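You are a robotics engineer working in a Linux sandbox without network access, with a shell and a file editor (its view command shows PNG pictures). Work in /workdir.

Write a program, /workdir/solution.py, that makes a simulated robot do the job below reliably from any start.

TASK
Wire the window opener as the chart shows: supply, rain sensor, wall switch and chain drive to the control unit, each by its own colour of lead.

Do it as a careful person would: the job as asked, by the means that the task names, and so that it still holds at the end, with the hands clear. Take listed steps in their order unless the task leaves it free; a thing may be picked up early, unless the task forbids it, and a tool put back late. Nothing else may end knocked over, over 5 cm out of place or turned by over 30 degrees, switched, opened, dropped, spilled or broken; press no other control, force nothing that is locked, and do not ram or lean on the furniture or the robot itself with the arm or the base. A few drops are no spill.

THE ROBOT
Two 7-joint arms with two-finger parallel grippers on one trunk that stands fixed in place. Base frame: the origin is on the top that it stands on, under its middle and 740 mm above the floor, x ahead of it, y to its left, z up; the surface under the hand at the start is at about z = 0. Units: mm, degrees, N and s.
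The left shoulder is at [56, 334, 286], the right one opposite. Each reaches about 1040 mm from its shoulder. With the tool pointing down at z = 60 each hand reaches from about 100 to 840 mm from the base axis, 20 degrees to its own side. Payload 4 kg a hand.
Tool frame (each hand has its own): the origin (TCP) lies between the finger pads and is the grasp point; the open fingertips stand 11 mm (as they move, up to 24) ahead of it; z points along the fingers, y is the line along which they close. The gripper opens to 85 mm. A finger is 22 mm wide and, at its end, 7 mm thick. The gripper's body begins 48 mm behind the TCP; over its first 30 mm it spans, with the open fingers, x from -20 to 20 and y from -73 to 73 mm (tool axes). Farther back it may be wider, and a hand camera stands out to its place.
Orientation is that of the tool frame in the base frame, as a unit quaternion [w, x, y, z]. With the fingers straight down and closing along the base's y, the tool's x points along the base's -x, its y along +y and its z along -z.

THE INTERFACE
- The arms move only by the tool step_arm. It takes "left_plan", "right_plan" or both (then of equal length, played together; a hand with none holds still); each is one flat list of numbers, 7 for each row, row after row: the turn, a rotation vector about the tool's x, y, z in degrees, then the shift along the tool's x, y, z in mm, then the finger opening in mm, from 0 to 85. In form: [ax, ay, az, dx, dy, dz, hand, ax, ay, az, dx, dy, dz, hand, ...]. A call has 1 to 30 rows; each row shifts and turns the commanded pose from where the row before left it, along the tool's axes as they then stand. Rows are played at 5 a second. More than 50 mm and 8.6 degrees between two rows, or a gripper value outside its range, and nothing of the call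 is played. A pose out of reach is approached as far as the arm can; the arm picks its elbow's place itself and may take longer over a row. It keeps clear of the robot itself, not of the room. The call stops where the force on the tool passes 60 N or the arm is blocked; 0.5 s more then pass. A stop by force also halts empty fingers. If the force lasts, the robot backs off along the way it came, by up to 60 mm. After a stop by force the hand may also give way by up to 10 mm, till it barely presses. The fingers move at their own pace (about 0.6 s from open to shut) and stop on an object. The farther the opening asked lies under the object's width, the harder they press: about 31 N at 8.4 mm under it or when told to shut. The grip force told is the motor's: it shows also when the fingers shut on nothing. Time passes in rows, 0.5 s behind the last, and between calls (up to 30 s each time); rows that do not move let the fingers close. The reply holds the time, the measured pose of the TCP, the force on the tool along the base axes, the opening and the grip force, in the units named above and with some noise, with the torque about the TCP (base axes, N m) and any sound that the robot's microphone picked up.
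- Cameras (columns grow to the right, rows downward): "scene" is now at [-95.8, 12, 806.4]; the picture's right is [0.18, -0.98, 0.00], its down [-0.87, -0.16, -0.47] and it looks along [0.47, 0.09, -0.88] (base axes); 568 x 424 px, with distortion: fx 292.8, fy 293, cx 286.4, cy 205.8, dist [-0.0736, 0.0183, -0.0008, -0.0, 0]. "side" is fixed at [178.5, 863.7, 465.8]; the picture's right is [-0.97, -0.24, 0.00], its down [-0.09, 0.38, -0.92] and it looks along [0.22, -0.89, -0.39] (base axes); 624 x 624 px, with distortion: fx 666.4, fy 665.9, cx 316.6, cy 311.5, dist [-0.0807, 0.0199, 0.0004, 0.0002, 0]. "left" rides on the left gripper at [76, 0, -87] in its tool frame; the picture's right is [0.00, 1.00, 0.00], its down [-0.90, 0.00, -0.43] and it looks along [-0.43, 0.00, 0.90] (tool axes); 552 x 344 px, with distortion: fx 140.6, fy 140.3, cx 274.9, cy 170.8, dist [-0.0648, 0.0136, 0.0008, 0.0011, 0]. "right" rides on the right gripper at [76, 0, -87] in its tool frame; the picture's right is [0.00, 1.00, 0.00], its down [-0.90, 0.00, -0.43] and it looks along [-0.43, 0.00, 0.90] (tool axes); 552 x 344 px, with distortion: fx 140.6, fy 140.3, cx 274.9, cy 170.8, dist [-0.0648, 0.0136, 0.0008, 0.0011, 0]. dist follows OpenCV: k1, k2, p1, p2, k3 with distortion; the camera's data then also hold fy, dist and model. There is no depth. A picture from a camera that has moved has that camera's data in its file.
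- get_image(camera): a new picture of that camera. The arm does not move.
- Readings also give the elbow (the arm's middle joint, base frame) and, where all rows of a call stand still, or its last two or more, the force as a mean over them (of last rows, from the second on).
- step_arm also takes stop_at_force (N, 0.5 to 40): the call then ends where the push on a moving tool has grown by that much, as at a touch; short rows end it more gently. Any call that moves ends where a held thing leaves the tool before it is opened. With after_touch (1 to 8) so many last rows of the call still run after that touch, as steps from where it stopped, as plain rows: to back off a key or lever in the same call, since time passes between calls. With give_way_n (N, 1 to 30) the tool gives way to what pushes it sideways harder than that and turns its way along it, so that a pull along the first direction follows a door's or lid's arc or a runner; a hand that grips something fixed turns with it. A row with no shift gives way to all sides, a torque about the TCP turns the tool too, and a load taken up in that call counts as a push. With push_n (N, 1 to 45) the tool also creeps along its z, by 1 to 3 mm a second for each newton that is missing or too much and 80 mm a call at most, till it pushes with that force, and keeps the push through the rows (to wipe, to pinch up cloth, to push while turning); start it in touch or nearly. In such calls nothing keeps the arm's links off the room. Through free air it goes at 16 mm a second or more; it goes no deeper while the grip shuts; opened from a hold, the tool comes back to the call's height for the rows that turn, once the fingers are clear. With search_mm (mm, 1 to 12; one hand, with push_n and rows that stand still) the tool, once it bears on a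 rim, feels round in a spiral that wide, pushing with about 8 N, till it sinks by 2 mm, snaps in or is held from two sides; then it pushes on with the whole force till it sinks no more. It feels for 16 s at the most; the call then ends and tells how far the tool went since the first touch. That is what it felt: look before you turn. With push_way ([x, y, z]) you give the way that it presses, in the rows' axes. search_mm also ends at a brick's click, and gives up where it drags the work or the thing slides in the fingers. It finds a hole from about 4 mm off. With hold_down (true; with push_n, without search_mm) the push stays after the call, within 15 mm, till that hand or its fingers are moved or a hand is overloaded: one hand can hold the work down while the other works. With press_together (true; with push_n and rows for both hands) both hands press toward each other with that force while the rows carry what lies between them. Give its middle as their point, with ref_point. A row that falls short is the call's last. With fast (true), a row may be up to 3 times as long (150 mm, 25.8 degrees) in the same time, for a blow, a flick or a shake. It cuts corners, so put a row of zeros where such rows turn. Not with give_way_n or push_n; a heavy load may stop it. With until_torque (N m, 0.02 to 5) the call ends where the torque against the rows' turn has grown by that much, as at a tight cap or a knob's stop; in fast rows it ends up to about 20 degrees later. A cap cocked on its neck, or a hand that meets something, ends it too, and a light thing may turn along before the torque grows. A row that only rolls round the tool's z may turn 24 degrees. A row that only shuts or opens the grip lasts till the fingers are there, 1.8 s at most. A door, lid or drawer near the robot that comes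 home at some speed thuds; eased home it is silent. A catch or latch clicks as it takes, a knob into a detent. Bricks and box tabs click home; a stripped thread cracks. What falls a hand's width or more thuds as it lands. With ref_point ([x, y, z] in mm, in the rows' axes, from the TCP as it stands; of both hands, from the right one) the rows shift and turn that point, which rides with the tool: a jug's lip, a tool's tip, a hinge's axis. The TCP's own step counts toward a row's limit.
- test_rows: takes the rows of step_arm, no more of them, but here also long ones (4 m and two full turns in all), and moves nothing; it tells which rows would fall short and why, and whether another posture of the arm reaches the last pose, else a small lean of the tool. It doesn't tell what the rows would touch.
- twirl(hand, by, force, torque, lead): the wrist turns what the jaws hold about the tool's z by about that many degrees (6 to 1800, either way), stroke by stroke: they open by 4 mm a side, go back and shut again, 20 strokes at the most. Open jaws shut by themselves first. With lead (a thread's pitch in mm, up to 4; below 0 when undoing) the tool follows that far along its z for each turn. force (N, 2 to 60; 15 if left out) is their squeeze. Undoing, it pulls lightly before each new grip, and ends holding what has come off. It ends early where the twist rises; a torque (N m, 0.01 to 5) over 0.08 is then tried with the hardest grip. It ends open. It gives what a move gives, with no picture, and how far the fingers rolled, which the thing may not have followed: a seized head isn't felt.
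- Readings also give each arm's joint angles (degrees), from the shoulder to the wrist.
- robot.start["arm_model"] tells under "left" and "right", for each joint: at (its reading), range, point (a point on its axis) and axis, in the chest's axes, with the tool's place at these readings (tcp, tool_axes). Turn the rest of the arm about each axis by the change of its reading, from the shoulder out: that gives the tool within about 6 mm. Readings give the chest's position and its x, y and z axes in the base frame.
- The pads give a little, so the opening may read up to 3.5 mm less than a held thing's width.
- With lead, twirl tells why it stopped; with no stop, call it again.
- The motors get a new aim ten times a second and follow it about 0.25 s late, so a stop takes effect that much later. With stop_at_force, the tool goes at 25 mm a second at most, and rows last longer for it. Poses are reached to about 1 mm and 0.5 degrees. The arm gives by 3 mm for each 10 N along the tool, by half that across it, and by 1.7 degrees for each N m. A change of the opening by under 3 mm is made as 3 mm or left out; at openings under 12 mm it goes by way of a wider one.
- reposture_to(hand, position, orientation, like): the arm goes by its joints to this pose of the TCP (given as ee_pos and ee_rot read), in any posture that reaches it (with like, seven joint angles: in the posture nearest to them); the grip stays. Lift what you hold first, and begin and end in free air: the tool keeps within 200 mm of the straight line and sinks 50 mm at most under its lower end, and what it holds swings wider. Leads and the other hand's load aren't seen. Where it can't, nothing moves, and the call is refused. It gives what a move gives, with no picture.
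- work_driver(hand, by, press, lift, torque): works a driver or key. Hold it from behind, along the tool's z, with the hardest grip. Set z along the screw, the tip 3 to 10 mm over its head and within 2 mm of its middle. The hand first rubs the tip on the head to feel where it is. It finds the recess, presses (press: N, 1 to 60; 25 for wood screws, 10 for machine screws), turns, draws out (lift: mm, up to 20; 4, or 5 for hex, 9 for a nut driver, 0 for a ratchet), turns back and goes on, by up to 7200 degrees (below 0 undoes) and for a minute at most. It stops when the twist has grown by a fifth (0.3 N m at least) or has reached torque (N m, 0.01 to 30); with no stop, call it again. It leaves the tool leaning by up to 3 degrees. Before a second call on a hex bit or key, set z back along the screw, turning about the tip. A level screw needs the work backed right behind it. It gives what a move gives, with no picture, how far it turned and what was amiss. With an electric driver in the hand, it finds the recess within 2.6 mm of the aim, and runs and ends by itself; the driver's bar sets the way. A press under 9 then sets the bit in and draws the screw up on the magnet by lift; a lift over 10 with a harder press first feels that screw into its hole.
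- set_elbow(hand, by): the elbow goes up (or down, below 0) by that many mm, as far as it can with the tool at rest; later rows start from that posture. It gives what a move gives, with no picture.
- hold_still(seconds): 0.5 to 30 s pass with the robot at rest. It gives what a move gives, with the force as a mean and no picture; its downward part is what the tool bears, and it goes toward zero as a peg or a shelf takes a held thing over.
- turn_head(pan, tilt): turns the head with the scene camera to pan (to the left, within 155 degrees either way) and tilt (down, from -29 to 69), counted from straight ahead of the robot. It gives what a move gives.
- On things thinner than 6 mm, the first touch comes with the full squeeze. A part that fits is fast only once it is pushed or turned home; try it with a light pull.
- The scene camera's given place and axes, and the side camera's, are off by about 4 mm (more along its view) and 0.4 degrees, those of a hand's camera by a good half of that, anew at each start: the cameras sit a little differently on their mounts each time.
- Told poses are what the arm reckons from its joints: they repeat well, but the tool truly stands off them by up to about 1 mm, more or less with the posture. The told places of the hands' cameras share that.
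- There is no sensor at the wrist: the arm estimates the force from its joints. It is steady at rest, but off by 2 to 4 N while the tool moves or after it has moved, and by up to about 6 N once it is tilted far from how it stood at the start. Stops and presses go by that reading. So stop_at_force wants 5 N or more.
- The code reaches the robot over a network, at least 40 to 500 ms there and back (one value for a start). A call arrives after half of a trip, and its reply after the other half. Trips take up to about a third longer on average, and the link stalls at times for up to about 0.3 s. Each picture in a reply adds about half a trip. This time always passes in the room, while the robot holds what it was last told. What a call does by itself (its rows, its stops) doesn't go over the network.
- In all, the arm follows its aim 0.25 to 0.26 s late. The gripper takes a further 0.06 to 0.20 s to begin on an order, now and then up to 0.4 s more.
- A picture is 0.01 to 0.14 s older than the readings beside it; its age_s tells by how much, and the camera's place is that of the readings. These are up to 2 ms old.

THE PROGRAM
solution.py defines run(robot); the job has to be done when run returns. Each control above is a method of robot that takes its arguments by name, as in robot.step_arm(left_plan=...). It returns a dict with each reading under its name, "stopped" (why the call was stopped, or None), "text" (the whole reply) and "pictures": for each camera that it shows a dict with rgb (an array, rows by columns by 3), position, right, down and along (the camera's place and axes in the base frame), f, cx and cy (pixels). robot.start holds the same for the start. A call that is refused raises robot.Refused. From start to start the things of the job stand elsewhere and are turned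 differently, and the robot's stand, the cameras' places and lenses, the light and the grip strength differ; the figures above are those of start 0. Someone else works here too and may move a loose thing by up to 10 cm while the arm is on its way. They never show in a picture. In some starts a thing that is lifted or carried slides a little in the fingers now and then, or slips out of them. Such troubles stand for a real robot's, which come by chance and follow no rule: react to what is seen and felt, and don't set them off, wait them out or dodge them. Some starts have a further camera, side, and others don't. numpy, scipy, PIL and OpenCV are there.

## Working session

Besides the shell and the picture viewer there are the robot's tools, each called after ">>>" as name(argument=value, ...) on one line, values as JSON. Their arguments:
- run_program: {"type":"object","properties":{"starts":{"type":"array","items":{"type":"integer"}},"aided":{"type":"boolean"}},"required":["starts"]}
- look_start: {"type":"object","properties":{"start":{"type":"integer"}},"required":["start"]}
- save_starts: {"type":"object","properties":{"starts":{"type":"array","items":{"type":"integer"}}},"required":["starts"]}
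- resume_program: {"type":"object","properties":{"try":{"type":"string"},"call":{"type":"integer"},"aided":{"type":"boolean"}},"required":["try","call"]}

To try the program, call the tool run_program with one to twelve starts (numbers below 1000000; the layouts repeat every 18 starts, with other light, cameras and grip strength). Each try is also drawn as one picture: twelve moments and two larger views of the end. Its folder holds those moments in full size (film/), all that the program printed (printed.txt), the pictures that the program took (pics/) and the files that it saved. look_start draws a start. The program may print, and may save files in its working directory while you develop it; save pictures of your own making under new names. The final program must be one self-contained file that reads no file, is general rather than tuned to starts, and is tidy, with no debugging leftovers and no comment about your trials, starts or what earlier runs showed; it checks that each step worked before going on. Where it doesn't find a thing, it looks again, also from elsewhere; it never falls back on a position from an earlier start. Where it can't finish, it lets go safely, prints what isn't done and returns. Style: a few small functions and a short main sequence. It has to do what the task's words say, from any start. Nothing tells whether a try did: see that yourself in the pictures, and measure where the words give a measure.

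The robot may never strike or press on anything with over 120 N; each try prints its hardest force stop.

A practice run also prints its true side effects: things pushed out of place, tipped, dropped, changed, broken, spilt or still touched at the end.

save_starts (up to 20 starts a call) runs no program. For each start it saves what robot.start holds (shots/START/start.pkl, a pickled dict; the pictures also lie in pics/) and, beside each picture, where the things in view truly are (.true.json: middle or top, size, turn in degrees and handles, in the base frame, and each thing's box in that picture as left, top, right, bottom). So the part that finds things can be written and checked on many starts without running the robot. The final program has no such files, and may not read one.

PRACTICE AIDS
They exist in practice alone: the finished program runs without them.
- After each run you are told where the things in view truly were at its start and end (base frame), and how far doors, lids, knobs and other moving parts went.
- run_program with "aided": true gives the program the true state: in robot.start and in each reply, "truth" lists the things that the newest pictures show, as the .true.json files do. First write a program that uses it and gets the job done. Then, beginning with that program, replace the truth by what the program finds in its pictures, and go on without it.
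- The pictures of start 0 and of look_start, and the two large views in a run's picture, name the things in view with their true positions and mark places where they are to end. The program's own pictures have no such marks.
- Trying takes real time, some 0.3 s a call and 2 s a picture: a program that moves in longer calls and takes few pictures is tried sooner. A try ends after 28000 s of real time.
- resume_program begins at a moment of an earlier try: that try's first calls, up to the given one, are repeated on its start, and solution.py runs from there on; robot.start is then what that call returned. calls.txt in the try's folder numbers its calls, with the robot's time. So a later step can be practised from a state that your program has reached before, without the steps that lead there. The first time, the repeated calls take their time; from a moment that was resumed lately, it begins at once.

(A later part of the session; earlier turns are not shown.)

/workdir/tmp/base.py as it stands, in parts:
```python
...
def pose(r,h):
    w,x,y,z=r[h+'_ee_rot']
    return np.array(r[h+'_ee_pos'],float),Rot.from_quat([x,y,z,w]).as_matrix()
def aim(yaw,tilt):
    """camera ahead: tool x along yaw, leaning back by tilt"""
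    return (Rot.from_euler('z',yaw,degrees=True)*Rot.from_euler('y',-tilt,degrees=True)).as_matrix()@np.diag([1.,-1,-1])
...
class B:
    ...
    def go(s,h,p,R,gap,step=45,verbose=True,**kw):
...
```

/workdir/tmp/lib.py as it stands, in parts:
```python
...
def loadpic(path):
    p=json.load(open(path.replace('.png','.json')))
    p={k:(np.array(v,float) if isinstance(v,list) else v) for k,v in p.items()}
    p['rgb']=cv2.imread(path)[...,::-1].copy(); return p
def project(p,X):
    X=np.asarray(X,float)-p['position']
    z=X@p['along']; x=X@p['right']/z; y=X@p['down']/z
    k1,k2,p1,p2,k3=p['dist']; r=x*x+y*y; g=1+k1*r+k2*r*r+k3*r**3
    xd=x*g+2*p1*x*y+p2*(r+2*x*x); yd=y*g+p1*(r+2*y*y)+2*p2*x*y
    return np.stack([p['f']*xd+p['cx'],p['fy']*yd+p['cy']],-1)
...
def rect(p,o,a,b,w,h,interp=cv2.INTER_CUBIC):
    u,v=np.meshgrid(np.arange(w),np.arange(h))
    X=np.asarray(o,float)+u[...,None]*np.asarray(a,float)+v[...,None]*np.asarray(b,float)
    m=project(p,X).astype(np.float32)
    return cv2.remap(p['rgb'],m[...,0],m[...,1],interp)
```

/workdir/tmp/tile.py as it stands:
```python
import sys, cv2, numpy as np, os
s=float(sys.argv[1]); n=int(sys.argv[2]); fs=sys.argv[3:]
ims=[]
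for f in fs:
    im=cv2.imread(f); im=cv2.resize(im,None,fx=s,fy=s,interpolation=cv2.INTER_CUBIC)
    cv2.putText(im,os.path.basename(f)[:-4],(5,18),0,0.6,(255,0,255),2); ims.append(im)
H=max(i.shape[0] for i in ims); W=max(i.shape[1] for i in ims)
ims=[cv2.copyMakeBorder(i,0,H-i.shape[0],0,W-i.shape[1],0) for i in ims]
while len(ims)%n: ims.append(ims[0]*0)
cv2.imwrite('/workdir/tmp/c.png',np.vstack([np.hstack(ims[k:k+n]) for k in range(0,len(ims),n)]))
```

```bash
cd /workdir; cut -c1-150 runs/004_start0/printed.txt | head -30; ls runs/004_start0/pics/*png | xargs -n1 basename | tr '\n' ' '; cd tmp; cat > r2.py <<'E'
from lib import *
import glob
fs=sorted(glob.glob('/workdir/runs/004_start0/pics/*_left.png'))[1:18]
ims=[]
for f in fs:
    p=loadpic(f)
    im=rect(p,[450,450,100],[0,-.4,0],[0,0,-.4],1900,270)[::1]
    cv2.putText(im,f[-12:-9]+str(p['position']),(5,25),0,.6,(255,0,0),2)
    ims.append(im)
cv2.imwrite('c.png',np.vstack([ims[i] for i in (0,2,4,6,8,10,13)])[...,::-1])
E
python3 r2.py
```

```text
go right [ 350. -400.  300.] err [ 0.5 -0.5 -0.4] [-0.1 -0.1 -0. ] [-89.8, 14.9, -90.0, 106.6, 15.4, 73.9, 175.4] [0.1, 0.5, -0.7] 85.1 None [] 3.2
go left [400. 340. 150.] err [0.8 0.1 0.1] [ 0.  0. -0.] [-50.0, 36.0, -70.3, 117.8, 41.6, 56.5, 137.7] [-0.7, 0.4, -0.1] 85.1 None [] 5.5
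go left [415. 360.  50.] err [ 0.1 -0.5 -0.1] [ 0.1  0.2 -0. ] [-42.0, 46.4, -55.0, 121.3, 57.6, 44.5, 129.0] [-0.3, 1.2, 0.3] 85.1 None [] 6.7
go left [415. 300.  50.] err [-0.2  0.8 -0.4] [-0.2  0.  -0. ] [-31.8, 45.8, -54.1, 121.6, 57.3, 43.8, 119.6] [-0.3, 2.3, -1.0] 85.1 None [] 7.8
go left [415. 250.  50.] err [-0.2 -0.3  0.3] [ 0.  0. -0.] [-23.5, 46.0, -53.7, 120.1, 56.3, 44.1, 113.1] [0.2, 2.3, -1.1] 85.1 None [] 9.6
go left [415. 180.  50.] err [-0.9  0.   0.3] [-0.1  0.  -0. ] [-12.3, 47.6, -53.5, 116.2, 55.4, 46.4, 104.9] [-0.9, 2.8, -0.2] 85.1 None [] 10.7
go left [415. 130.  50.] err [ 0.2 -0.5 -0.2] [-0.1  0.1 -0. ] [-4.6, 49.2, -53.0, 111.7, 54.0, 48.4, 101.2] [-3.3, 0.9, -0.4] 85.1 None [] 11.8
go left [415.  70.  50.] err [-0.2  0.6 -0.1] [-0.1 -0.3 -0. ] [4.0, 51.0, -52.1, 106.0, 52.9, 50.8, 97.3] [-1.4, -0.3, -2.0] 85.1 None [] 13.1
go left [415.  20.  50.] err [-0.2  0.1  0.7] [ 0.  0. -0.] [10.5, 53.5, -51.8, 99.2, 51.1, 54.1, 96.4] [-1.5, 0.9, -0.8] 85.1 None [] 14.2
go left [415. -40.  50.] err [ 0.2 -0.4  0.4] [ 0.1 -0.  -0. ] [18.1, 56.6, -51.0, 90.3, 49.8, 58.0, 95.7] [-1.1, 0.1, 0.6] 85.1 None [] 15.3
go left [ 415. -100.   50.] err [0.6 0.4 0.2] [ 0.3  0.1 -0. ] [24.9, 60.5, -51.2, 80.1, 49.3, 62.9, 95.8] [0.3, 1.4, 0.8] 85.1 None [] 16.4
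go left [ 415. -160.   50.] err [-1.1  0.7 -0.4] [-0.2  0.2 -0. ] [32.9, 64.6, -50.2, 67.4, 48.1, 68.6, 97.5] [-0.9, 0.7, 0.3] 85.1 None [] 17.4
go left [ 415. -220.   50.] err [ 0.3 -0.1  0.7] [-0.1 -0.3 -0.1] [41.0, 69.2, -48.9, 52.1, 47.3, 74.6, 100.7] [0.2, 2.2, 0.3] 85.1 None [] 18.7
go left [ 340. -210.   50.] err [0.1 0.1 0.2] [ 0.3 -0.1 -0. ] [41.4, 64.7, -50.3, 67.1, 48.5, 68.2, 89.0] [0.9, 0.5, 0.7] 85.1 None [] 20.0
go left [ 340. -100.   50.] err [ 1.1  0.6 -0.2] [ 0.3  0.2 -0. ] [28.7, 56.4, -50.6, 90.5, 49.4, 57.5, 85.4] [0.9, -2.1, 0.4] 85.1 None [] 21.3
go left [340.  30.  50.] err [-0.2 -2.5  1. ] [-0.5 -0.1  0.1] [14.1, 48.9, -52.0, 110.8, 52.9, 48.6, 84.6] [0.7, 1.0, -0.7] 85.1 None [] 23.4
go left [340. 130.  50.] err [0.1 0.2 0.3] [ 0.2 -0.2  0.2] [-0.6, 43.5, -52.1, 124.1, 56.7, 40.6, 88.9] [0.1, -2.1, -0.6] 85.1 None [] 24.7
go left [340. 250.  50.] err [-0.3  0.1  0. ] [ 0.2  0.2 -0.3] [-21.8, 40.1, -52.3, 133.2, 60.0, 35.7, 102.1] [1.4, -0.6, -1.0] 85.1 None [] 26.0
go left [340. 360.  50.] err [-0.4  0.1  0.9] [-0.2 -0.1  0.5] [-44.2, 39.7, -53.4, 135.1, 62.4, 35.6, 121.5] [-0.3, 0.4, 0.0] 85.1 None [] 27.4
go left [340. 200. 150.] err [ 1.7  1.  -0.6] [-0.3  0.2 -0.3] [-25.5, 30.7, -68.9, 122.7, 37.3, 52.1, 114.0] [1.1, 0.7, 0.0] 85.1 None [] 29.8
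go left [340. 200. 150.] err [-0.2 -0.3 -1.1] [ 0.1  0.2 -0.2] [-10.4, 19.2, -43.5, 123.8, 19.0, 43.4, 44.4] [-0.9, 1.8, -1.6] 85.1 None [] 32.8
go left [340. 200. 150.] err [-0.6 -1.   0. ] [0.  0.1 0.1] [7.8, 15.1, -20.5, 124.2, 7.9, 41.8, -33.5] [-0.5, -0.6, -0.1] 85.1 None [] 35.9
go left [330. 360.  60.] err [  3.5 -47.1  27.4] [-0.1 -4.7  0.2] [-6.4, 17.0, -12.6, 144.7, 28.3, 9.5, -32.7] [0.3, 1.9, -1.0] 85.1 None [] 38.4
go left [330. 250.  60.] err [ 3.8 42.  19. ] [ 0.  -3.4 -0.3] [-41.8, 54.0, -86.1, 144.9, 83.3, 61.2, -103.2] [0.5, 2.6, -0.7] 85.1 None [] 43.0
go left [330. 130.  60.] err [-0.2  0.8 -0.3] [0.  0.2 0.6] [-0.9, 56.1, -75.2, 136.0, 87.0, 66.4, -131.5] [-1.3, 1.9, -0.7] 85.1 None [] 45.3
go left [330.  30.  60.] err [-0.1 -0.5 -0.4] [0.5 0.1 0.1] [13.9, 59.2, -72.5, 121.3, 82.6, 70.4, -130.4] [0.1, 2.2, 0.8] 85.1 None [] 46.6
go left [ 330. -100.   60.] err [-0.4 -0.2  0.5] [-0.2 -0.2 -0.3] [28.9, 64.4, -69.8, 99.3, 79.5, 75.3, -123.3] [-0.5, 2.2, -0.8] 85.1 None [] 47.9
go left [ 330. -210.   60.] err [0.7 0.6 1.1] [0.1 0.1 0.2] [41.8, 69.7, -67.6, 76.0, 78.3, 80.5, -113.1] [-0.9, 2.9, -1.7] 85.1 None [] 49.2
go left [210.  95. 100.] err [-1.2 -1.4 -2. ] [-0.2 -0.1 -0.1] [20.7, 48.9, -82.8, 138.7, 72.6, 69.2, -152.8] [-0.2, 1.8, -0.7] 40.3 None [] 52.2
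go left [210.  95. 100.] err [ 0.  -2.7 -0.5] [ 18.6   0.2 -69.3] [9.0, 46.2, -85.9, 145.1, 81.3, 57.8, -112.4] [-1.5, 2.3, -1.1] 40.3 None [] 54.9
000_left.png 000_right.png 000_scene.png 000_side.png 005_left.png 007_left.png 009_left.png 012_left.png 014_left.png 016_left.png 018_left.png 020_left.png 023_left.png 025_left.png 027_left.png 029_left.png 031_left.png 034_left.png 036_left.png 038_left.png 041_left.png 045_left.png 047_left.png 050_left.png 052_left.png 055_left.png 057_left.png 059_left.png 061_left.png 065_left.png 067_left.png 073_left.png 075_left.png 080_left.png 082_left.png 088_left.png 090_left.png 
```

View /workdir/tmp/c.png

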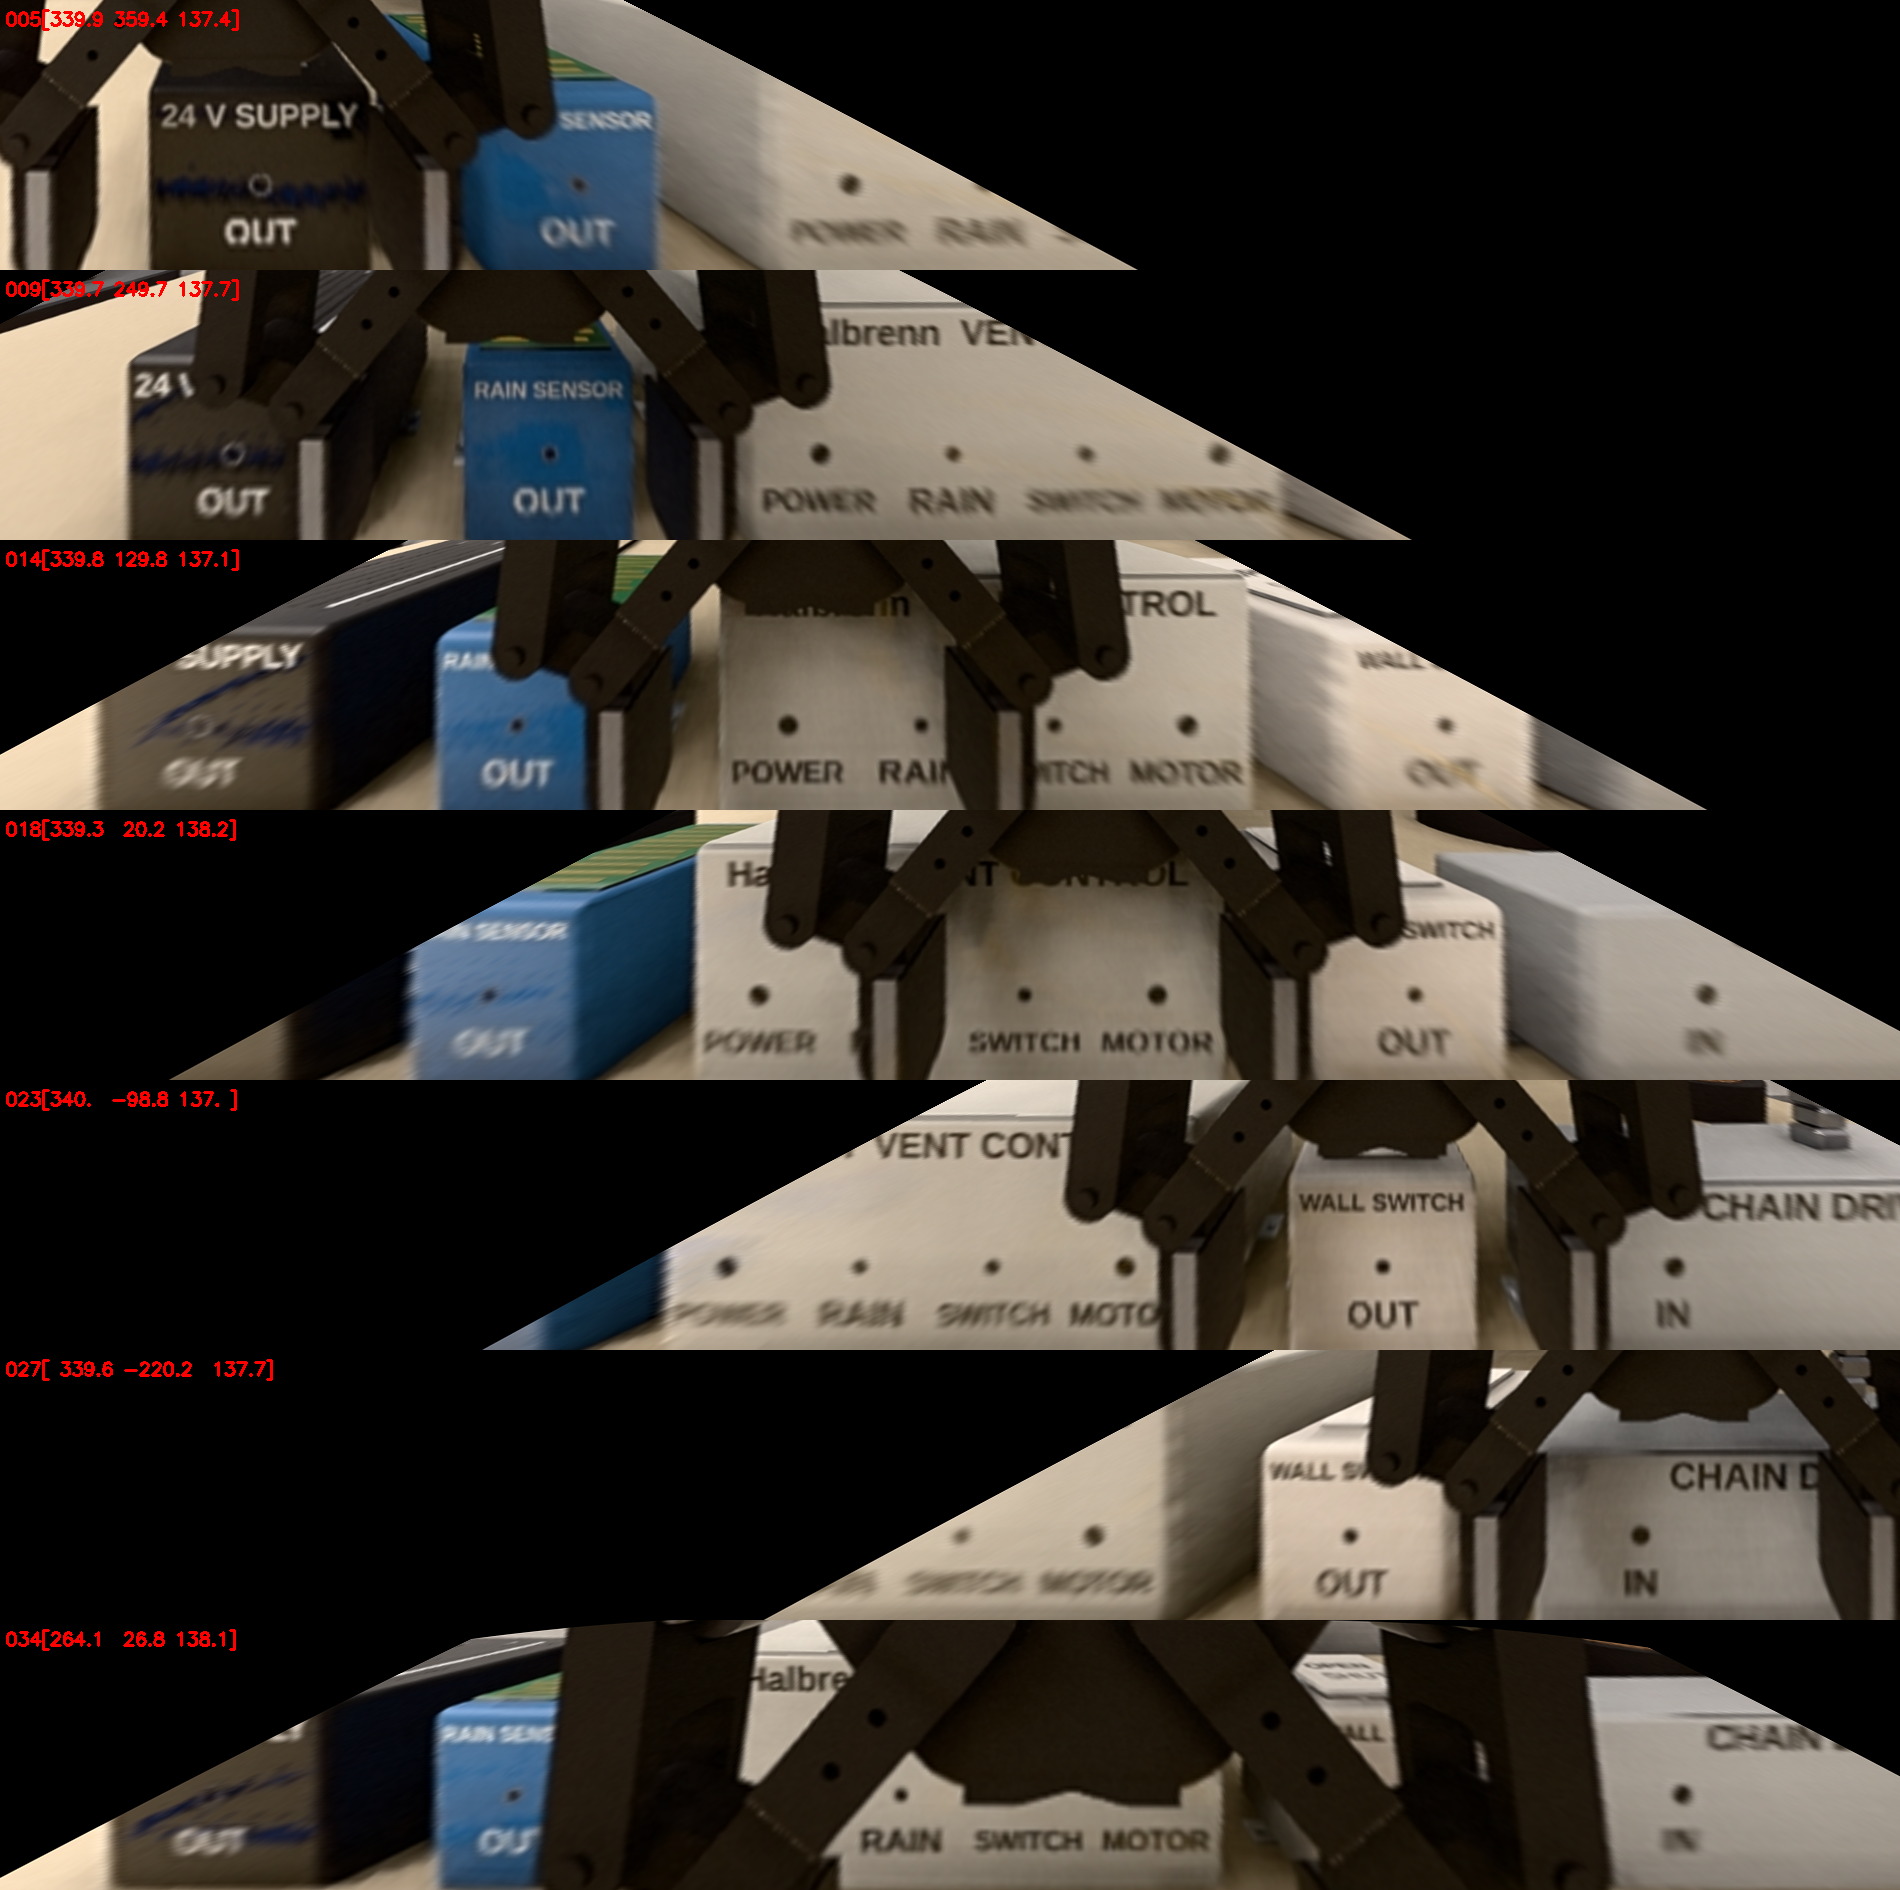

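```bash
cd /workdir/tmp; cat > r3.py <<'E'
from lib import *
import glob
from scipy.optimize import least_squares
from scipy.spatial.transform import Rotation as Rot
np.set_printoptions(precision=2,suppress=True,linewidth=200)
fs=sorted(glob.glob('/workdir/runs/004_start0/pics/*_left.png'))[1:26]
P=[loadpic(f) for f in fs]
S=np.array([[439.5,y,37.3] for y in (348,234,136,88,40,-8,-102,-208)],float)
obs=[]
tiles=[]
for k,p in enumerate(P):
    row=[]
    for j,s in enumerate(S):
        im=rect(p,s+[0,10,10],[0,-.25,0],[0,0,-.25],81,81)
        row.append(im.copy())
        g=im.astype(np.float32).sum(2)
        if j==0 or g.min()==0 or np.median(g)<150 or (g<0.3*np.median(g)).mean()>0.12: continue
        d=cv2.GaussianBlur(g,(0,0),14)-cv2.GaussianBlur(g,(0,0),5)
        y,x=np.unravel_index(np.argmax(d[20:61,20:61]),(41,41)); y+=20;x+=20
        if d[y,x]<0.03*np.median(g) or max(abs(x-40),abs(y-40))>15: continue
        w=np.clip(d[y-10:y+11,x-10:x+11]-d[y,x]*.5,0,None); yy,xx=np.mgrid[y-10:y+11,x-10:x+11]
        x,y=(w*xx).sum()/w.sum(),(w*yy).sum()/w.sum()
        X=s+[0,10-x*.25,10-y*.25]
        obs.append((k,j,project(p,X)))
        cv2.drawMarker(row[-1],(round(x),round(y)),(255,0,0),0,8)
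    tiles.append(np.vstack(row))
cv2.imwrite('c.png',np.hstack(tiles)[...,::-1])
def cam(p,c):
    A=np.stack([p['right'],p['down'],p['along']],1); q=dict(p)
    q['position']=p['position']+A@c[:3]; B=A@Rot.from_rotvec(c[3:6],degrees=True).as_matrix()
    q['right'],q['down'],q['along']=B.T; return q
for cal in (0,1):
    def res(x):
        c=x[24:]*cal; X=x[:24].reshape(8,3)
        return np.concatenate([project(cam(P[k],c),X[j])-uv for k,j,uv in obs]+[x[24:27]/2*.3,x[27:]/.25*.3,(X-S).ravel()*1e-4])
    r=least_squares(res,np.r_[S.ravel(),np.zeros(6)],loss='soft_l1',f_scale=.3)
    print(r.x[:24].reshape(8,3),r.x[24:],np.median(abs(r.fun[:2*len(obs)])),len(obs))
E
python3 r3.py
```

```text
[[ 439.5   348.     37.3 ]
 [ 439.56  232.13   36.76]
 [ 439.63  134.21   36.75]
 [ 439.97   86.22   36.71]
 [ 439.68   38.26   36.73]
 [ 439.6    -9.65   36.83]
 [ 439.2  -102.63   36.99]
 [ 438.92 -207.53   37.15]] [0. 0. 0. 0. 0. 0.] 0.3229270866179661 63
[[ 439.5   348.     37.3 ]
 [ 439.86  234.55   37.22]
 [ 439.88  136.58   37.07]
 [ 439.84   88.66   37.12]
 [ 439.82   40.64   37.15]
 [ 439.77   -7.31   37.05]
 [ 439.62 -100.3    37.01]
 [ 439.48 -205.16   37.28]] [ 2.21  0.11  0.08 -0.2   0.08  0.04] 0.12446818984393815 63
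```

View /workdir/tmp/c.png

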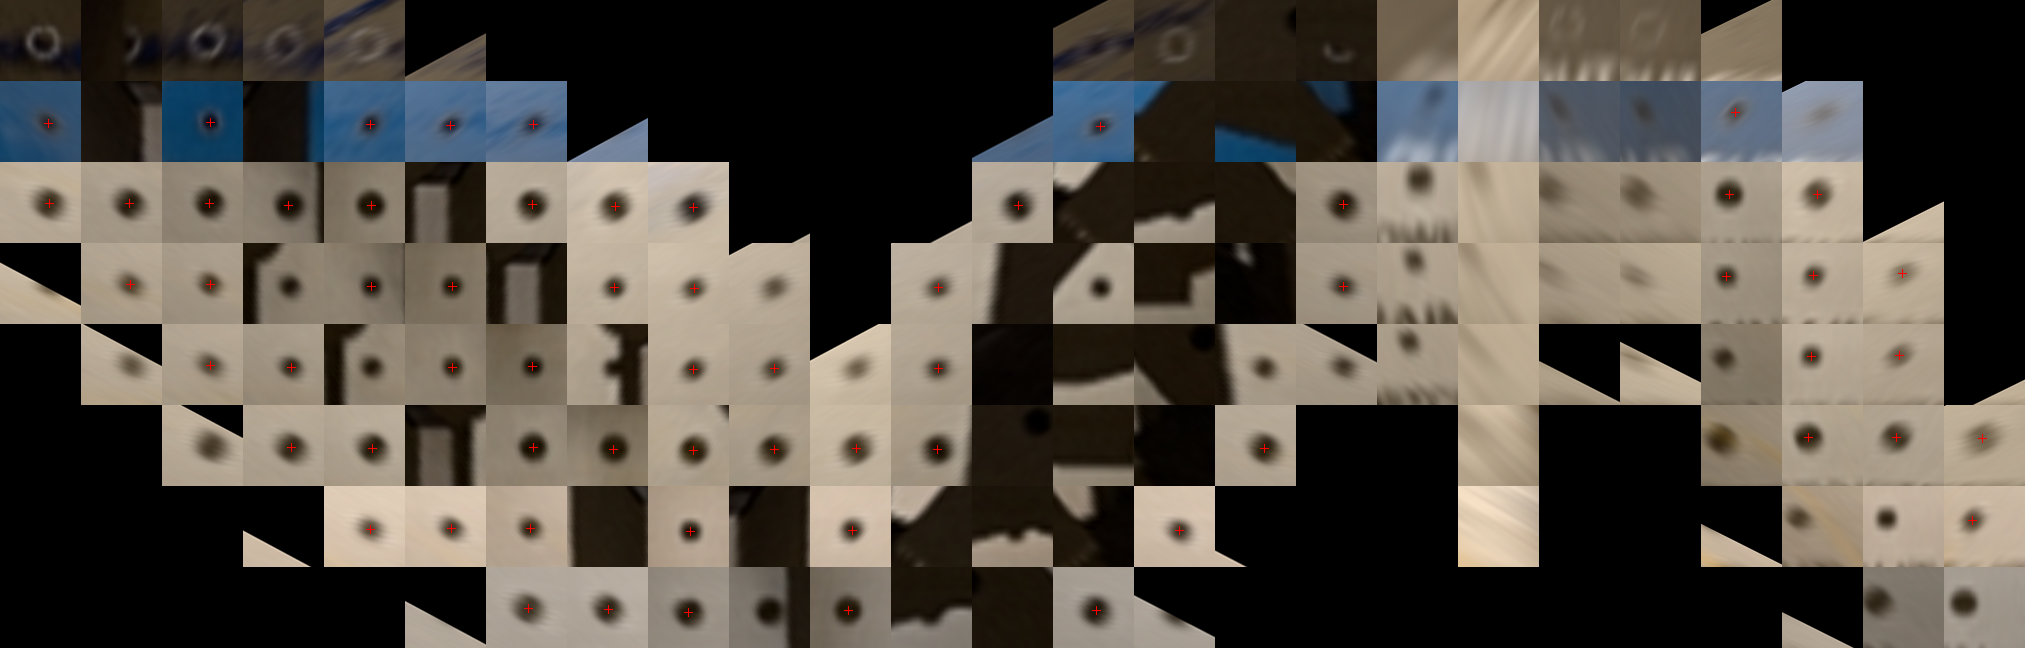

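```bash
cd /workdir; P=runs/004_start0/pics; python3 tmp/tile.py 1.7 2 $P/073_left.png $P/075_left.png $P/080_left.png $P/082_left.png $P/088_left.png $P/090_left.png
```

```text
(no output)
```

View /workdir/tmp/c.png

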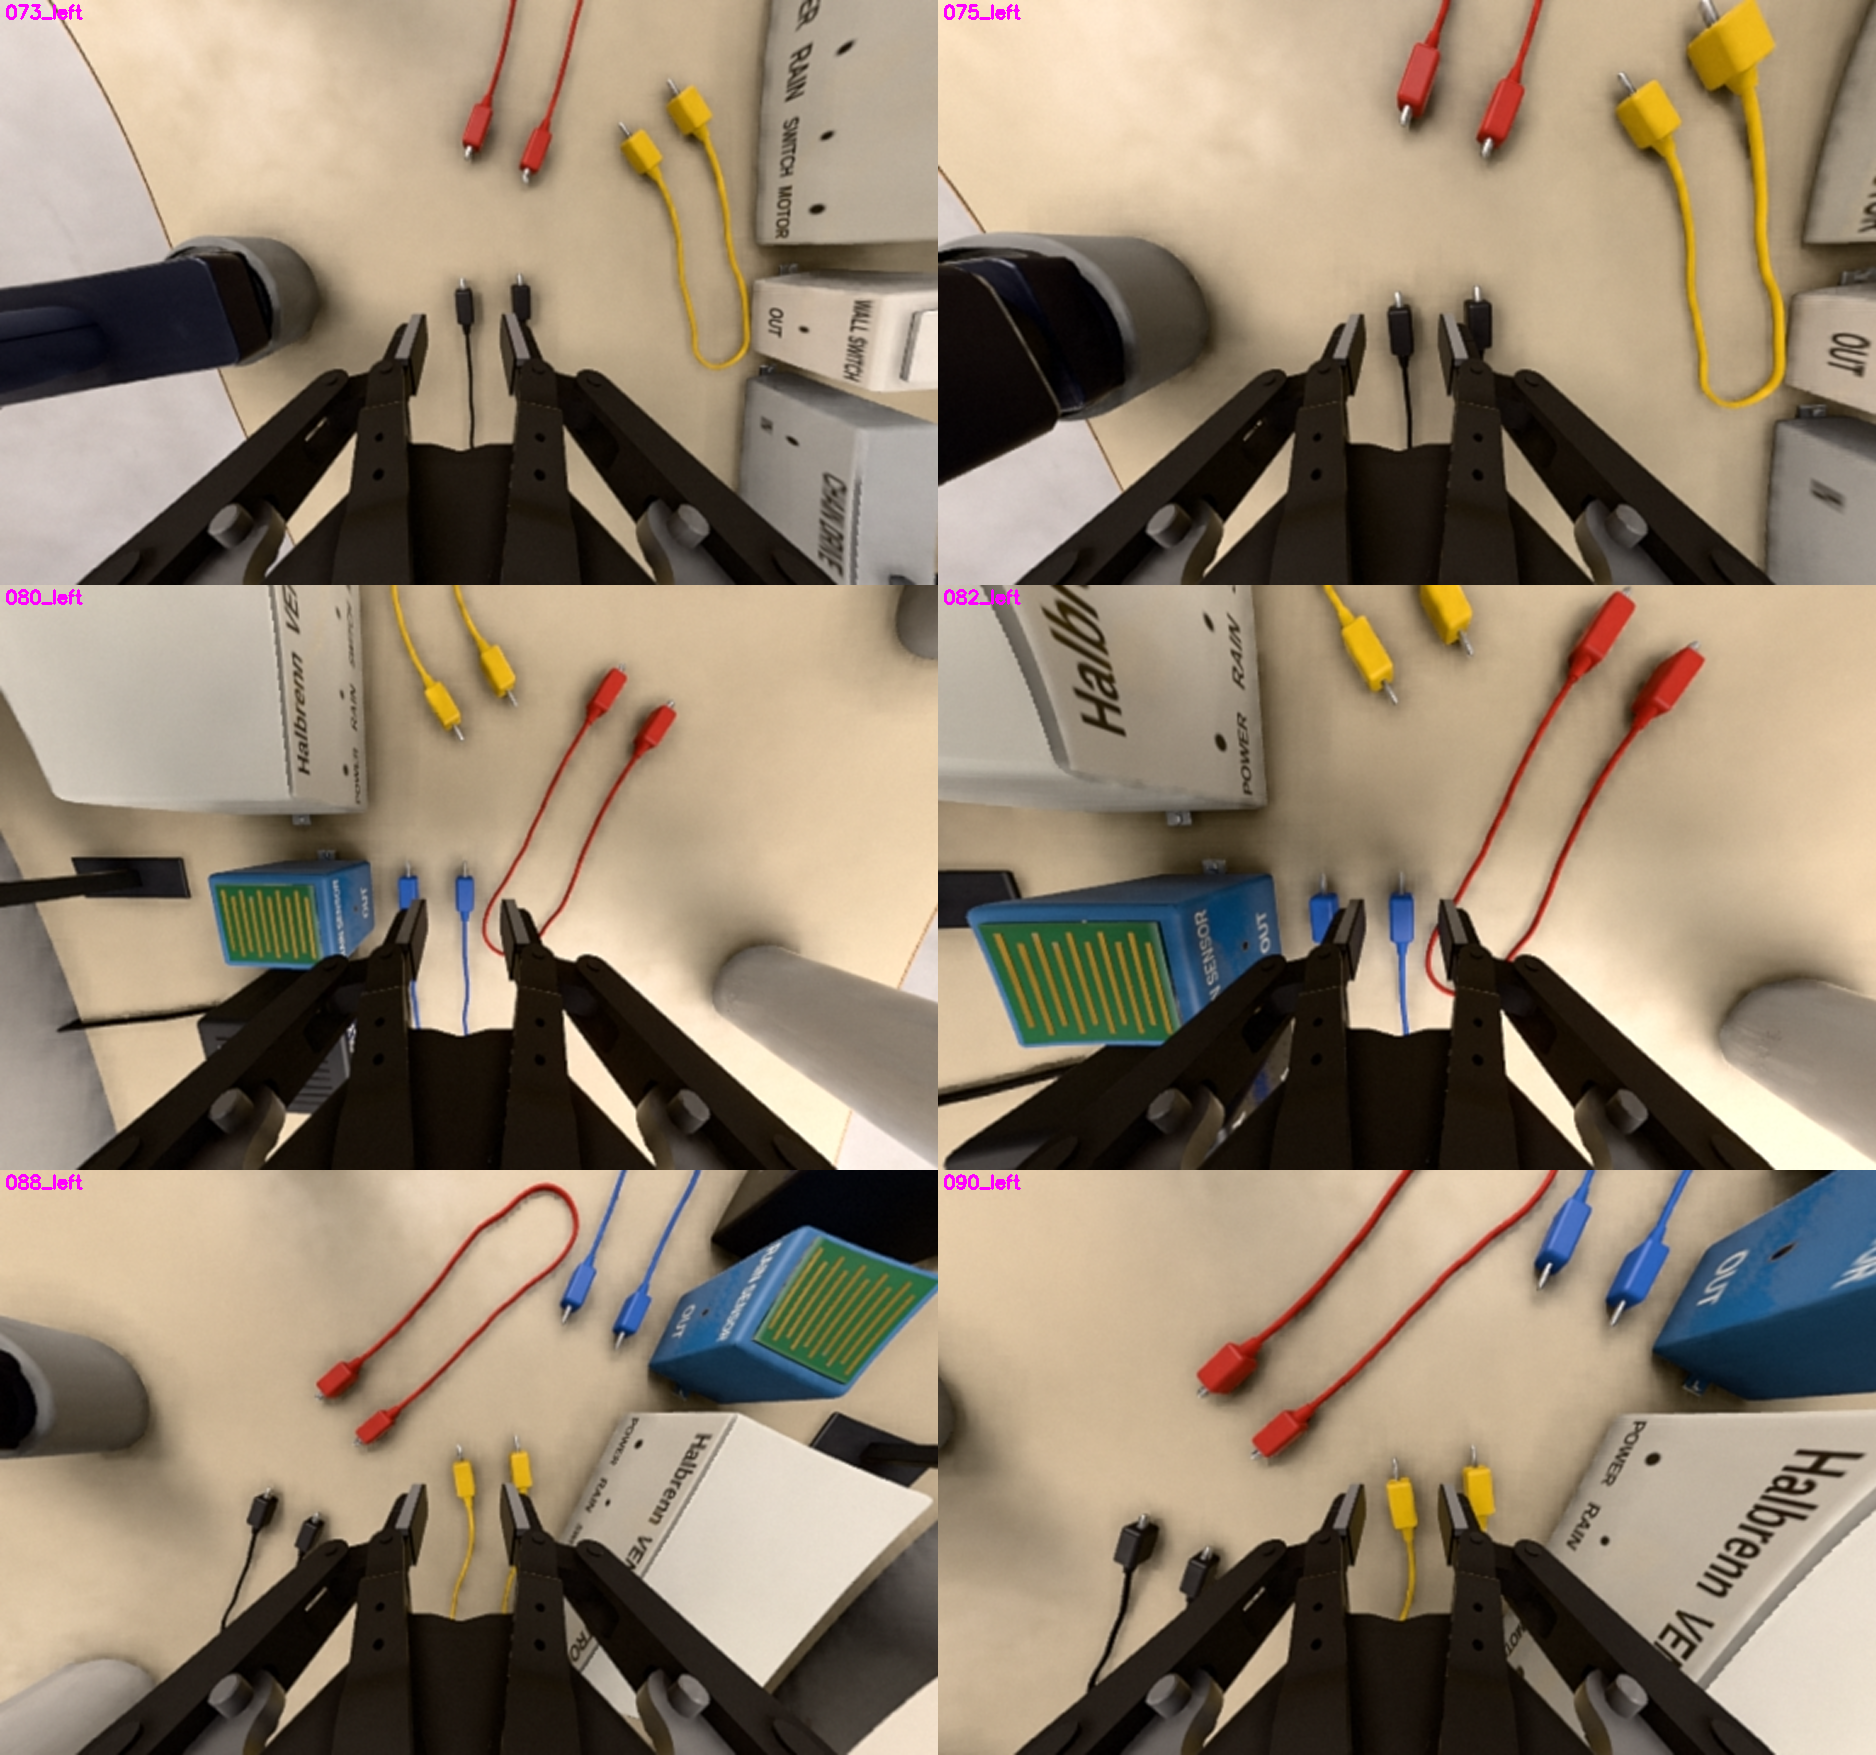

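```bash
cd /workdir; cat >> tmp/base.py <<'E'
def plugs(r,col=''):
    return [(t['name'],t['centre'],t.get('yaw'),t.get('tilt')) for t in r.get('truth',[]) if 'plug' in t['name'] and col in t['name']]
E
cat /workdir/tmp/base.py - > /workdir/solution.py <<'E'
def run(robot):
    b=B(robot); h='left'
    b.go('right',[350,-400,300],aim(180,0),85)
    def pic(c=''): print(plugs(robot.get_image(camera='left'),c))
    b.go(h,[380,200,150],aim(-90,0),15)
    b.go(h,[330,140,35],aim(-90,0),15)
    r=b.go(h,[330,140,15],aim(-90,0),15,step=2,stop_at_force=6); print(r['text'])
    b.go(h,[330,140,60],aim(-90,0),30)
    T=10
    R=aim(-90,T); c=np.array([359,229.,7.5]); d=np.array([0,-1.,0])
    p=c-4*d-R[:,2]*18.5; p[2]=27
    b.go(h,p+[0,0,30],R,30); b.go(h,p,R,30); pic('blue')
    r=b.go(h,p,R,0); print(r['text']); pic('blue')
    p0,R0=pose(b.last,h); cin=R0.T@(c-p0); print('in hand',cin)
    b.go(h,p+[0,0,30],R,0)
    R=aim(0,T); S=np.array([440,88.6,37.])
    at=lambda x,dy=0,dz=0: S+[x-28,dy,dz]-R@cin
    b.go(h,at(-25),R,0,step=25); pic('blue'); robot.get_image(camera='side')
    b.go(h,at(-4),R,0)
    for x in np.arange(-3,20,1.5):
        r=b.go(h,at(x),R,0)
        print(x,[l for l in r['text'].split('\n') if 'sound' in l or 'hear' in l], r['left_ft_torque'])
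        if r['left_ft_force'][0]<-30: break
    pic('blue'); robot.get_image(camera='side')
    p,R=pose(b.last,h)
    b.go(h,p,R,30); b.go(h,p+[-10,0,60],R,30); pic('blue'); robot.get_image(camera='side'); robot.get_image(camera='scene')
E
```

```text
(no output)
```

>>> run_program(starts=[0], aided=true)

```text
start 0: the program ran to its end; ended at 35 s after 38 calls; force stops 0; side effects: none; picture: runs/005_start0/film.png
truly, at the start (base frame, mm): red lead middle [286.0, 201.0, 3.0]; red plug middle [210.0, 95.0, 8.0], turned 67.0 degrees; red plug middle [251.0, 71.0, 8.0], turned 65.0 degrees; blue lead middle [382.0, 362.0, 3.0]; blue plug middle [359.0, 228.0, 8.0], turned -72.0 degrees; blue plug middle [407.0, 229.0, 8.0], turned -99.0 degrees; yellow lead middle [399.0, -51.0, 3.0]; yellow plug middle [334.0, 60.0, 8.0], turned -76.0 degrees; yellow plug middle [375.0, 85.0, 8.0], turned 30.0 degrees; black lead middle [187.0, -174.0, 3.0]; black plug middle [176.0, -41.0, 8.0], turned -116.0 degrees; black plug middle [223.0, -46.0, 8.0], turned -93.0 degrees
truly, at the end (base frame, mm): red lead middle [288.0, 200.0, 3.0]; red plug middle [210.0, 95.0, 8.0], turned -104.0 degrees; red plug middle [251.0, 71.0, 8.0], turned -131.0 degrees; blue lead middle [313.0, 207.0, 10.0]; blue plug middle [427.0, 89.0, 38.0], turned -154.0 degrees; blue plug middle [421.0, 230.0, 8.0], turned 19.0 degrees; yellow lead middle [399.0, -51.0, 3.0]; yellow plug middle [334.0, 60.0, 8.0], turned -76.0 degrees; yellow plug middle [375.0, 85.0, 8.0], turned 30.0 degrees; black lead middle [187.0, -174.0, 3.0]; black plug middle [176.0, -41.0, 8.0], turned -116.0 degrees; black plug middle [223.0, -46.0, 8.0], turned -93.0 degrees; tape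 roll middle [670.0, -470.0, 20.0], turned -90.0 degrees
 118.7, 0.6, 20.6, -39.0] [-3.0, 0.0, 0.3] 15.2 None [] 23.8
3.0 [] [-0.17, -0.06, -0.07]
go left [409.2  89.1  55.7] err [-1.1 -0.3  0.4] [ 0.1 -0.   0.1] [47.3, 33.4, 11.2, 118.5, 0.6, 20.7, -38.9] [-4.5, -0.6, 0.7] 14.8 None [] 24.6
4.5 [] [-0.18, 0.01, -0.14]
go left [410.7  89.1  55.7] err [-1.5 -0.4  0.6] [0.1 0.1 0.1] [47.1, 33.5, 11.1, 118.4, 0.6, 20.7, -38.7] [-7.0, -0.7, 3.4] 14.8 None [] 25.4
6.0 [] [-0.16, -0.04, -0.2]
go left [412.2  89.1  55.7] err [0.2 0.  0.7] [-0.4 -0.  -0.3] [46.0, 33.5, 10.4, 118.2, 0.2, 20.5, -38.1] [-7.2, -1.5, 3.8] 14.8 None [] 26.1
7.5 [] [-0.23, 0.06, -0.16]
go left [413.7  89.1  55.7] err [-1.   0.   0.7] [-0.1 -0.1  0.1] [46.2, 33.6, 10.5, 117.9, 0.4, 21.1, -38.1] [-9.5, -1.8, 6.0] 14.8 None [] 26.9
9.0 [] [-0.21, -0.1, -0.15]
go left [415.2  89.1  55.7] err [-1.8 -0.3  0.4] [0.5 0.1 0. ] [47.4, 33.9, 11.5, 117.6, 0.8, 21.4, -38.9] [-12.8, -0.1, 8.9] 14.8 None [] 27.7
10.5 [] [-0.27, -0.08, -0.04]
go left [416.7  89.1  55.7] err [-2.2 -0.4  0.4] [ 0.  -0.1 -0.1] [46.2, 33.8, 10.6, 117.6, 0.4, 21.3, -38.2] [-17.8, -0.7, 10.2] 14.8 None [] 28.4
12.0 [] [-0.45, -0.08, -0.23]
go left [418.2  89.1  55.7] err [-0.5 -0.2  0.2] [-0.  -0.1  0.2] [45.7, 34.0, 10.4, 117.1, 0.5, 21.5, -37.6] [-16.1, -0.4, 10.4] 14.8 None [] 29.2
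13.5 ['heard: snap'] [-0.29, 0.08, -0.03]
go left [419.7  89.1  55.7] err [-0.8 -0.2  0.2] [-0.  -0.2  0.2] [45.5, 34.1, 10.3, 116.8, 0.5, 21.7, -37.4] [-17.5, -0.6, 11.6] 14.8 None [] 30.0
15.0 [] [-0.33, 0.16, -0.14]
go left [421.2  89.1  55.7] err [-2.1 -0.2  0.2] [-0.2 -0.5 -0. ] [44.9, 34.1, 9.9, 116.7, 0.2, 21.9, -37.2] [-21.9, -0.6, 14.9] 14.8 None [] 30.8
16.5 [] [-0.38, 0.41, -0.02]
go left [422.7  89.1  55.7] err [-3.6 -0.4  0.2] [ 0.2 -0.4  0.2] [45.4, 34.2, 10.3, 116.5, 0.4, 22.2, -37.5] [-26.6, -1.7, 16.2] 14.8 None [] 31.6
18.0 [] [-0.35, 0.47, -0.03]
go left [424.2  89.1  55.7] err [-4.9 -0.4  0.1] [ 0.2 -0.8  0. ] [45.0, 34.3, 10.0, 116.1, 0.2, 22.8, -37.3] [-34.3, -2.8, 18.7] 14.8 None [] 32.4
19.5 [] [-0.46, 0.65, -0.11]
[('blue plug', [427.0, 89.0, 38.0], -154.0, 91), ('blue plug', [421.0, 230.0, 8.0], 25.0, 90)]
go left [419.3  88.7  55.8] err [0.1 0.  0. ] [0. 0. 0.] [45.0, 34.3, 10.0, 116.1, 0.2, 22.8, -37.3] [0.7, 1.7, 0.5] 30.0 None [] 34.0
go left [409.3  88.7 115.8] err [15.3  4.  -5.7] [ 0.   1.8 -0.6] [47.2, 27.3, 12.7, 114.7, 1.8, 29.8, -38.4] [-2.7, 1.8, -2.8] 30.0 None [] 35.0
[('blue plug', [427.0, 89.0, 38.0], -154.0, 91), ('blue plug', [421.0, 230.0, 8.0], 19.0, 90)]
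```

```bash
cd /workdir; cut -c1-170 runs/005_start0/printed.txt | grep -v '^right\|^chest\|^head' | head -50; P=runs/005_start0/pics; ls $P; python3 tmp/tile.py 1.15 3 $(ls $P/*png | grep -v 000_)
```

```text
go right [ 350. -400.  300.] err [ 0.4 -0.2  0.1] [-0.  -0.1 -0. ] [-89.7, 14.9, -90.1, 106.5, 15.5, 74.0, 175.3] [0.4, 0.8, -0.5] 85.1 None [] 3.3
go left [380. 200. 150.] err [0.2 0.  0.2] [ 0.  -0.3 -0.2] [-11.1, 24.0, -43.6, 117.2, 22.8, 47.3, 44.0] [-0.7, 1.4, 0.0] 15.2 None [] 6.3
go left [330. 140.  35.] err [-1.2 -0.2  0.5] [-0.1  0.2 -0.2] [15.1, 35.8, -26.8, 127.6, 38.6, 24.6, 16.5] [0.0, 1.8, -1.0] 15.2 None [] 7.8
go left [330. 140.  15.] err [-0.1 -0.9  9.1] [-0.   0.3  0.4] [16.8, 37.2, -24.5, 127.8, 40.5, 22.3, 15.3] [-0.5, 0.1, 0.2] 15.2 stopped in row 8 (left hand): the force 
t: 10.0
left_ee_pos: [329.9, 139.1, 24.1]
left_ee_rot: [-0.002, -0.705, 0.71, -0.002]
left_ft_force: [-0.5, 0.1, 0.2]
left_ft_torque: [-0.11, 0.02, -0.02]
left_finger_gap: 15.2
left_gripper_force: 0.1
left_joint angles: [16.8, 37.2, -24.5, 127.8, 40.5, 22.3, 15.3]
left_elbow: [303.1, 263.1, 621.9]
left joints allow a turn about the tool's z of: [190.0, -300.0]
stopped in row 8 (left hand): the force on the tool changed by as much as was asked; the commanded pose now lies on the row's line, as far along as the tool got
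go left [330. 140.  60.] err [-0.2  0.2  0. ] [-0.2 -0.2 -0.2] [11.9, 32.8, -31.3, 126.1, 34.6, 29.9, 19.9] [-0.2, 1.5, -0.9] 30.0 None [] 11.3
go left [359.  236.2  57. ] err [0.3 0.2 0.5] [0.2 0.5 0.2] [-23.4, 35.1, -41.2, 131.8, 34.8, 21.4, 45.8] [-1.3, -0.4, -1.8] 30.0 None [] 12.5
go left [359.  236.2  27. ] err [-0.4  0.2  0.1] [-0.  -0.4  0.1] [-15.8, 38.1, -32.1, 132.8, 39.7, 15.3, 41.4] [-0.4, -0.1, 4.6] 30.4 None [] 13.2
[('blue plug', [359.0, 228.0, 8.0], -72.0, 90), ('blue plug', [407.0, 229.0, 8.0], -99.0, 90)]
go left [359.  236.2  27. ] err [ 0.4  0.1 -0.8] [ 0.1 -0.  -0.4] [-16.2, 38.4, -32.0, 132.8, 39.7, 14.8, 41.4] [-1.6, 0.0, -2.0] 14.8 None [] 14.6
t: 14.6
left_ee_pos: [359.4, 236.3, 26.2]
left_ee_rot: [0.061, 0.707, -0.702, 0.062]
left_ft_force: [-1.6, 0.0, -2.0]
left_ft_torque: [-0.17, -0.15, -0.03]
left_finger_gap: 14.8
left_gripper_force: 30.9
left_joint angles: [-16.2, 38.4, -32.0, 132.8, 39.7, 14.8, 41.4]
left_elbow: [306.9, 408.1, 618.0]
left joints allow a turn about the tool's z of: [170.0, -330.0]
[('blue plug', [359.0, 228.0, 8.0], 110.0, 90), ('blue plug', [407.0, 229.0, 8.0], -101.0, 90)]
in hand [ 3.94640368  0.46714916 19.68115011]
go left [359.  236.2  57. ] err [-0.3  0.2  0.1] [ 0.1 -0.   0.2] [-22.6, 35.1, -40.9, 131.6, 35.1, 21.8, 45.0] [0.5, 1.5, -1.4] 14.8 None [] 15.5
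go left [379.7  89.1  55.7] err [ 0.6 -0.9  0.6] [ 0.4 -0.2 -0.1] [50.9, 32.1, 12.2, 122.0, 0.4, 19.3, -41.4] [-0.3, 2.4, 0.0] 15.2 None [] 18.5
[('blue plug', [388.0, 89.0, 37.0], -113.0, 90), ('blue plug', [417.0, 227.0, 8.0], 39.0, 90)]
go left [400.7  89.1  55.7] err [ 0.   0.7 -0.8] [-0.2 -0.  -0. ] [47.5, 33.1, 10.9, 119.9, 0.4, 19.5, -39.1] [-0.6, 1.1, 1.0] 15.2 None [] 19.6
go left [401.7  89.1  55.7] err [ 0.3 -0.4  0.1] [-0.2 -0.  -0. ] [47.7, 33.0, 11.0, 119.6, 0.4, 19.9, -39.2] [-0.9, 1.6, 0.6] 15.2 None [] 20.4
-3.0 [] [-0.38, 0.02, -0.18]
go left [403.2  89.1  55.7] err [-0.2  0.   0. ] [-0.2 -0.  -0. ] [47.5, 33.1, 11.0, 119.5, 0.4, 19.9, -39.1] [-0.9, 1.0, 0.9] 15.2 None [] 21.2
-1.5 [] [-0.27, 0.01, -0.1]
go left [404.7  89.1  55.7] err [-0.5  0.5  0. ] [ 0.3 -0.1  0.1] [47.8, 33.3, 11.4, 119.0, 0.7, 20.7, -39.2] [-0.4, 0.3, 0.9] 15.2 None [] 22.0
0.0 [] [-0.16, 0.06, -0.1]
go left [406.2  89.1  55.7] err [-0.1 -0.3 -0.1] [-0.2 -0.   0.1] [47.1, 33.3, 10.8, 119.1, 0.4, 20.1, -38.7] [-1.2, 0.1, 0.2] 15.2 None [] 22.7
1.5 [] [-0.11, 0.01, -0.18]
go left [407.7  89.1  55.7] err [ 0.1 -0.3  0.4] [0.1 0.1 0. ] [47.5, 33.4, 11.2, 118.7, 0.6, 20.6, -39.0] [-3.0, 0.0, 0.3] 15.2 None [] 23.8
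3.0 [] [-0.17, -0.06, -0.07]
go left [409.2  89.1  55.7] err [-1.1 -0.3  0.4] [ 0.1 -0.   0.1] [47.3, 33.4, 11.2, 118.5, 0.6, 20.7, -38.9] [-4.5, -0.6, 0.7] 14.8 None [] 24.6
4.5 [] [-0.18, 0.01, -0.14]
go left [410.7  89.1  55.7] err [-1.5 -0.4  0.6] [0.1 0.1 0.1] [47.1, 33.5, 11.1, 118.4, 0.6, 20.7, -38.7] [-7.0, -0.7, 3.4] 14.8 None [] 25.4
6.0 [] [-0.16, -0.04, -0.2]
000_left.json
000_left.png
000_right.json
000_right.png
000_scene.json
000_scene.png
000_side.json
000_side.png
010_left.json
010_left.png
012_left.json
012_left.png
016_left.json
016_left.png
017_side.json
017_side.png
037_left.json
037_left.png
038_side.json
038_side.png
042_left.json
042_left.png
043_side.json
043_side.png
044_scene.json
044_scene.png
```

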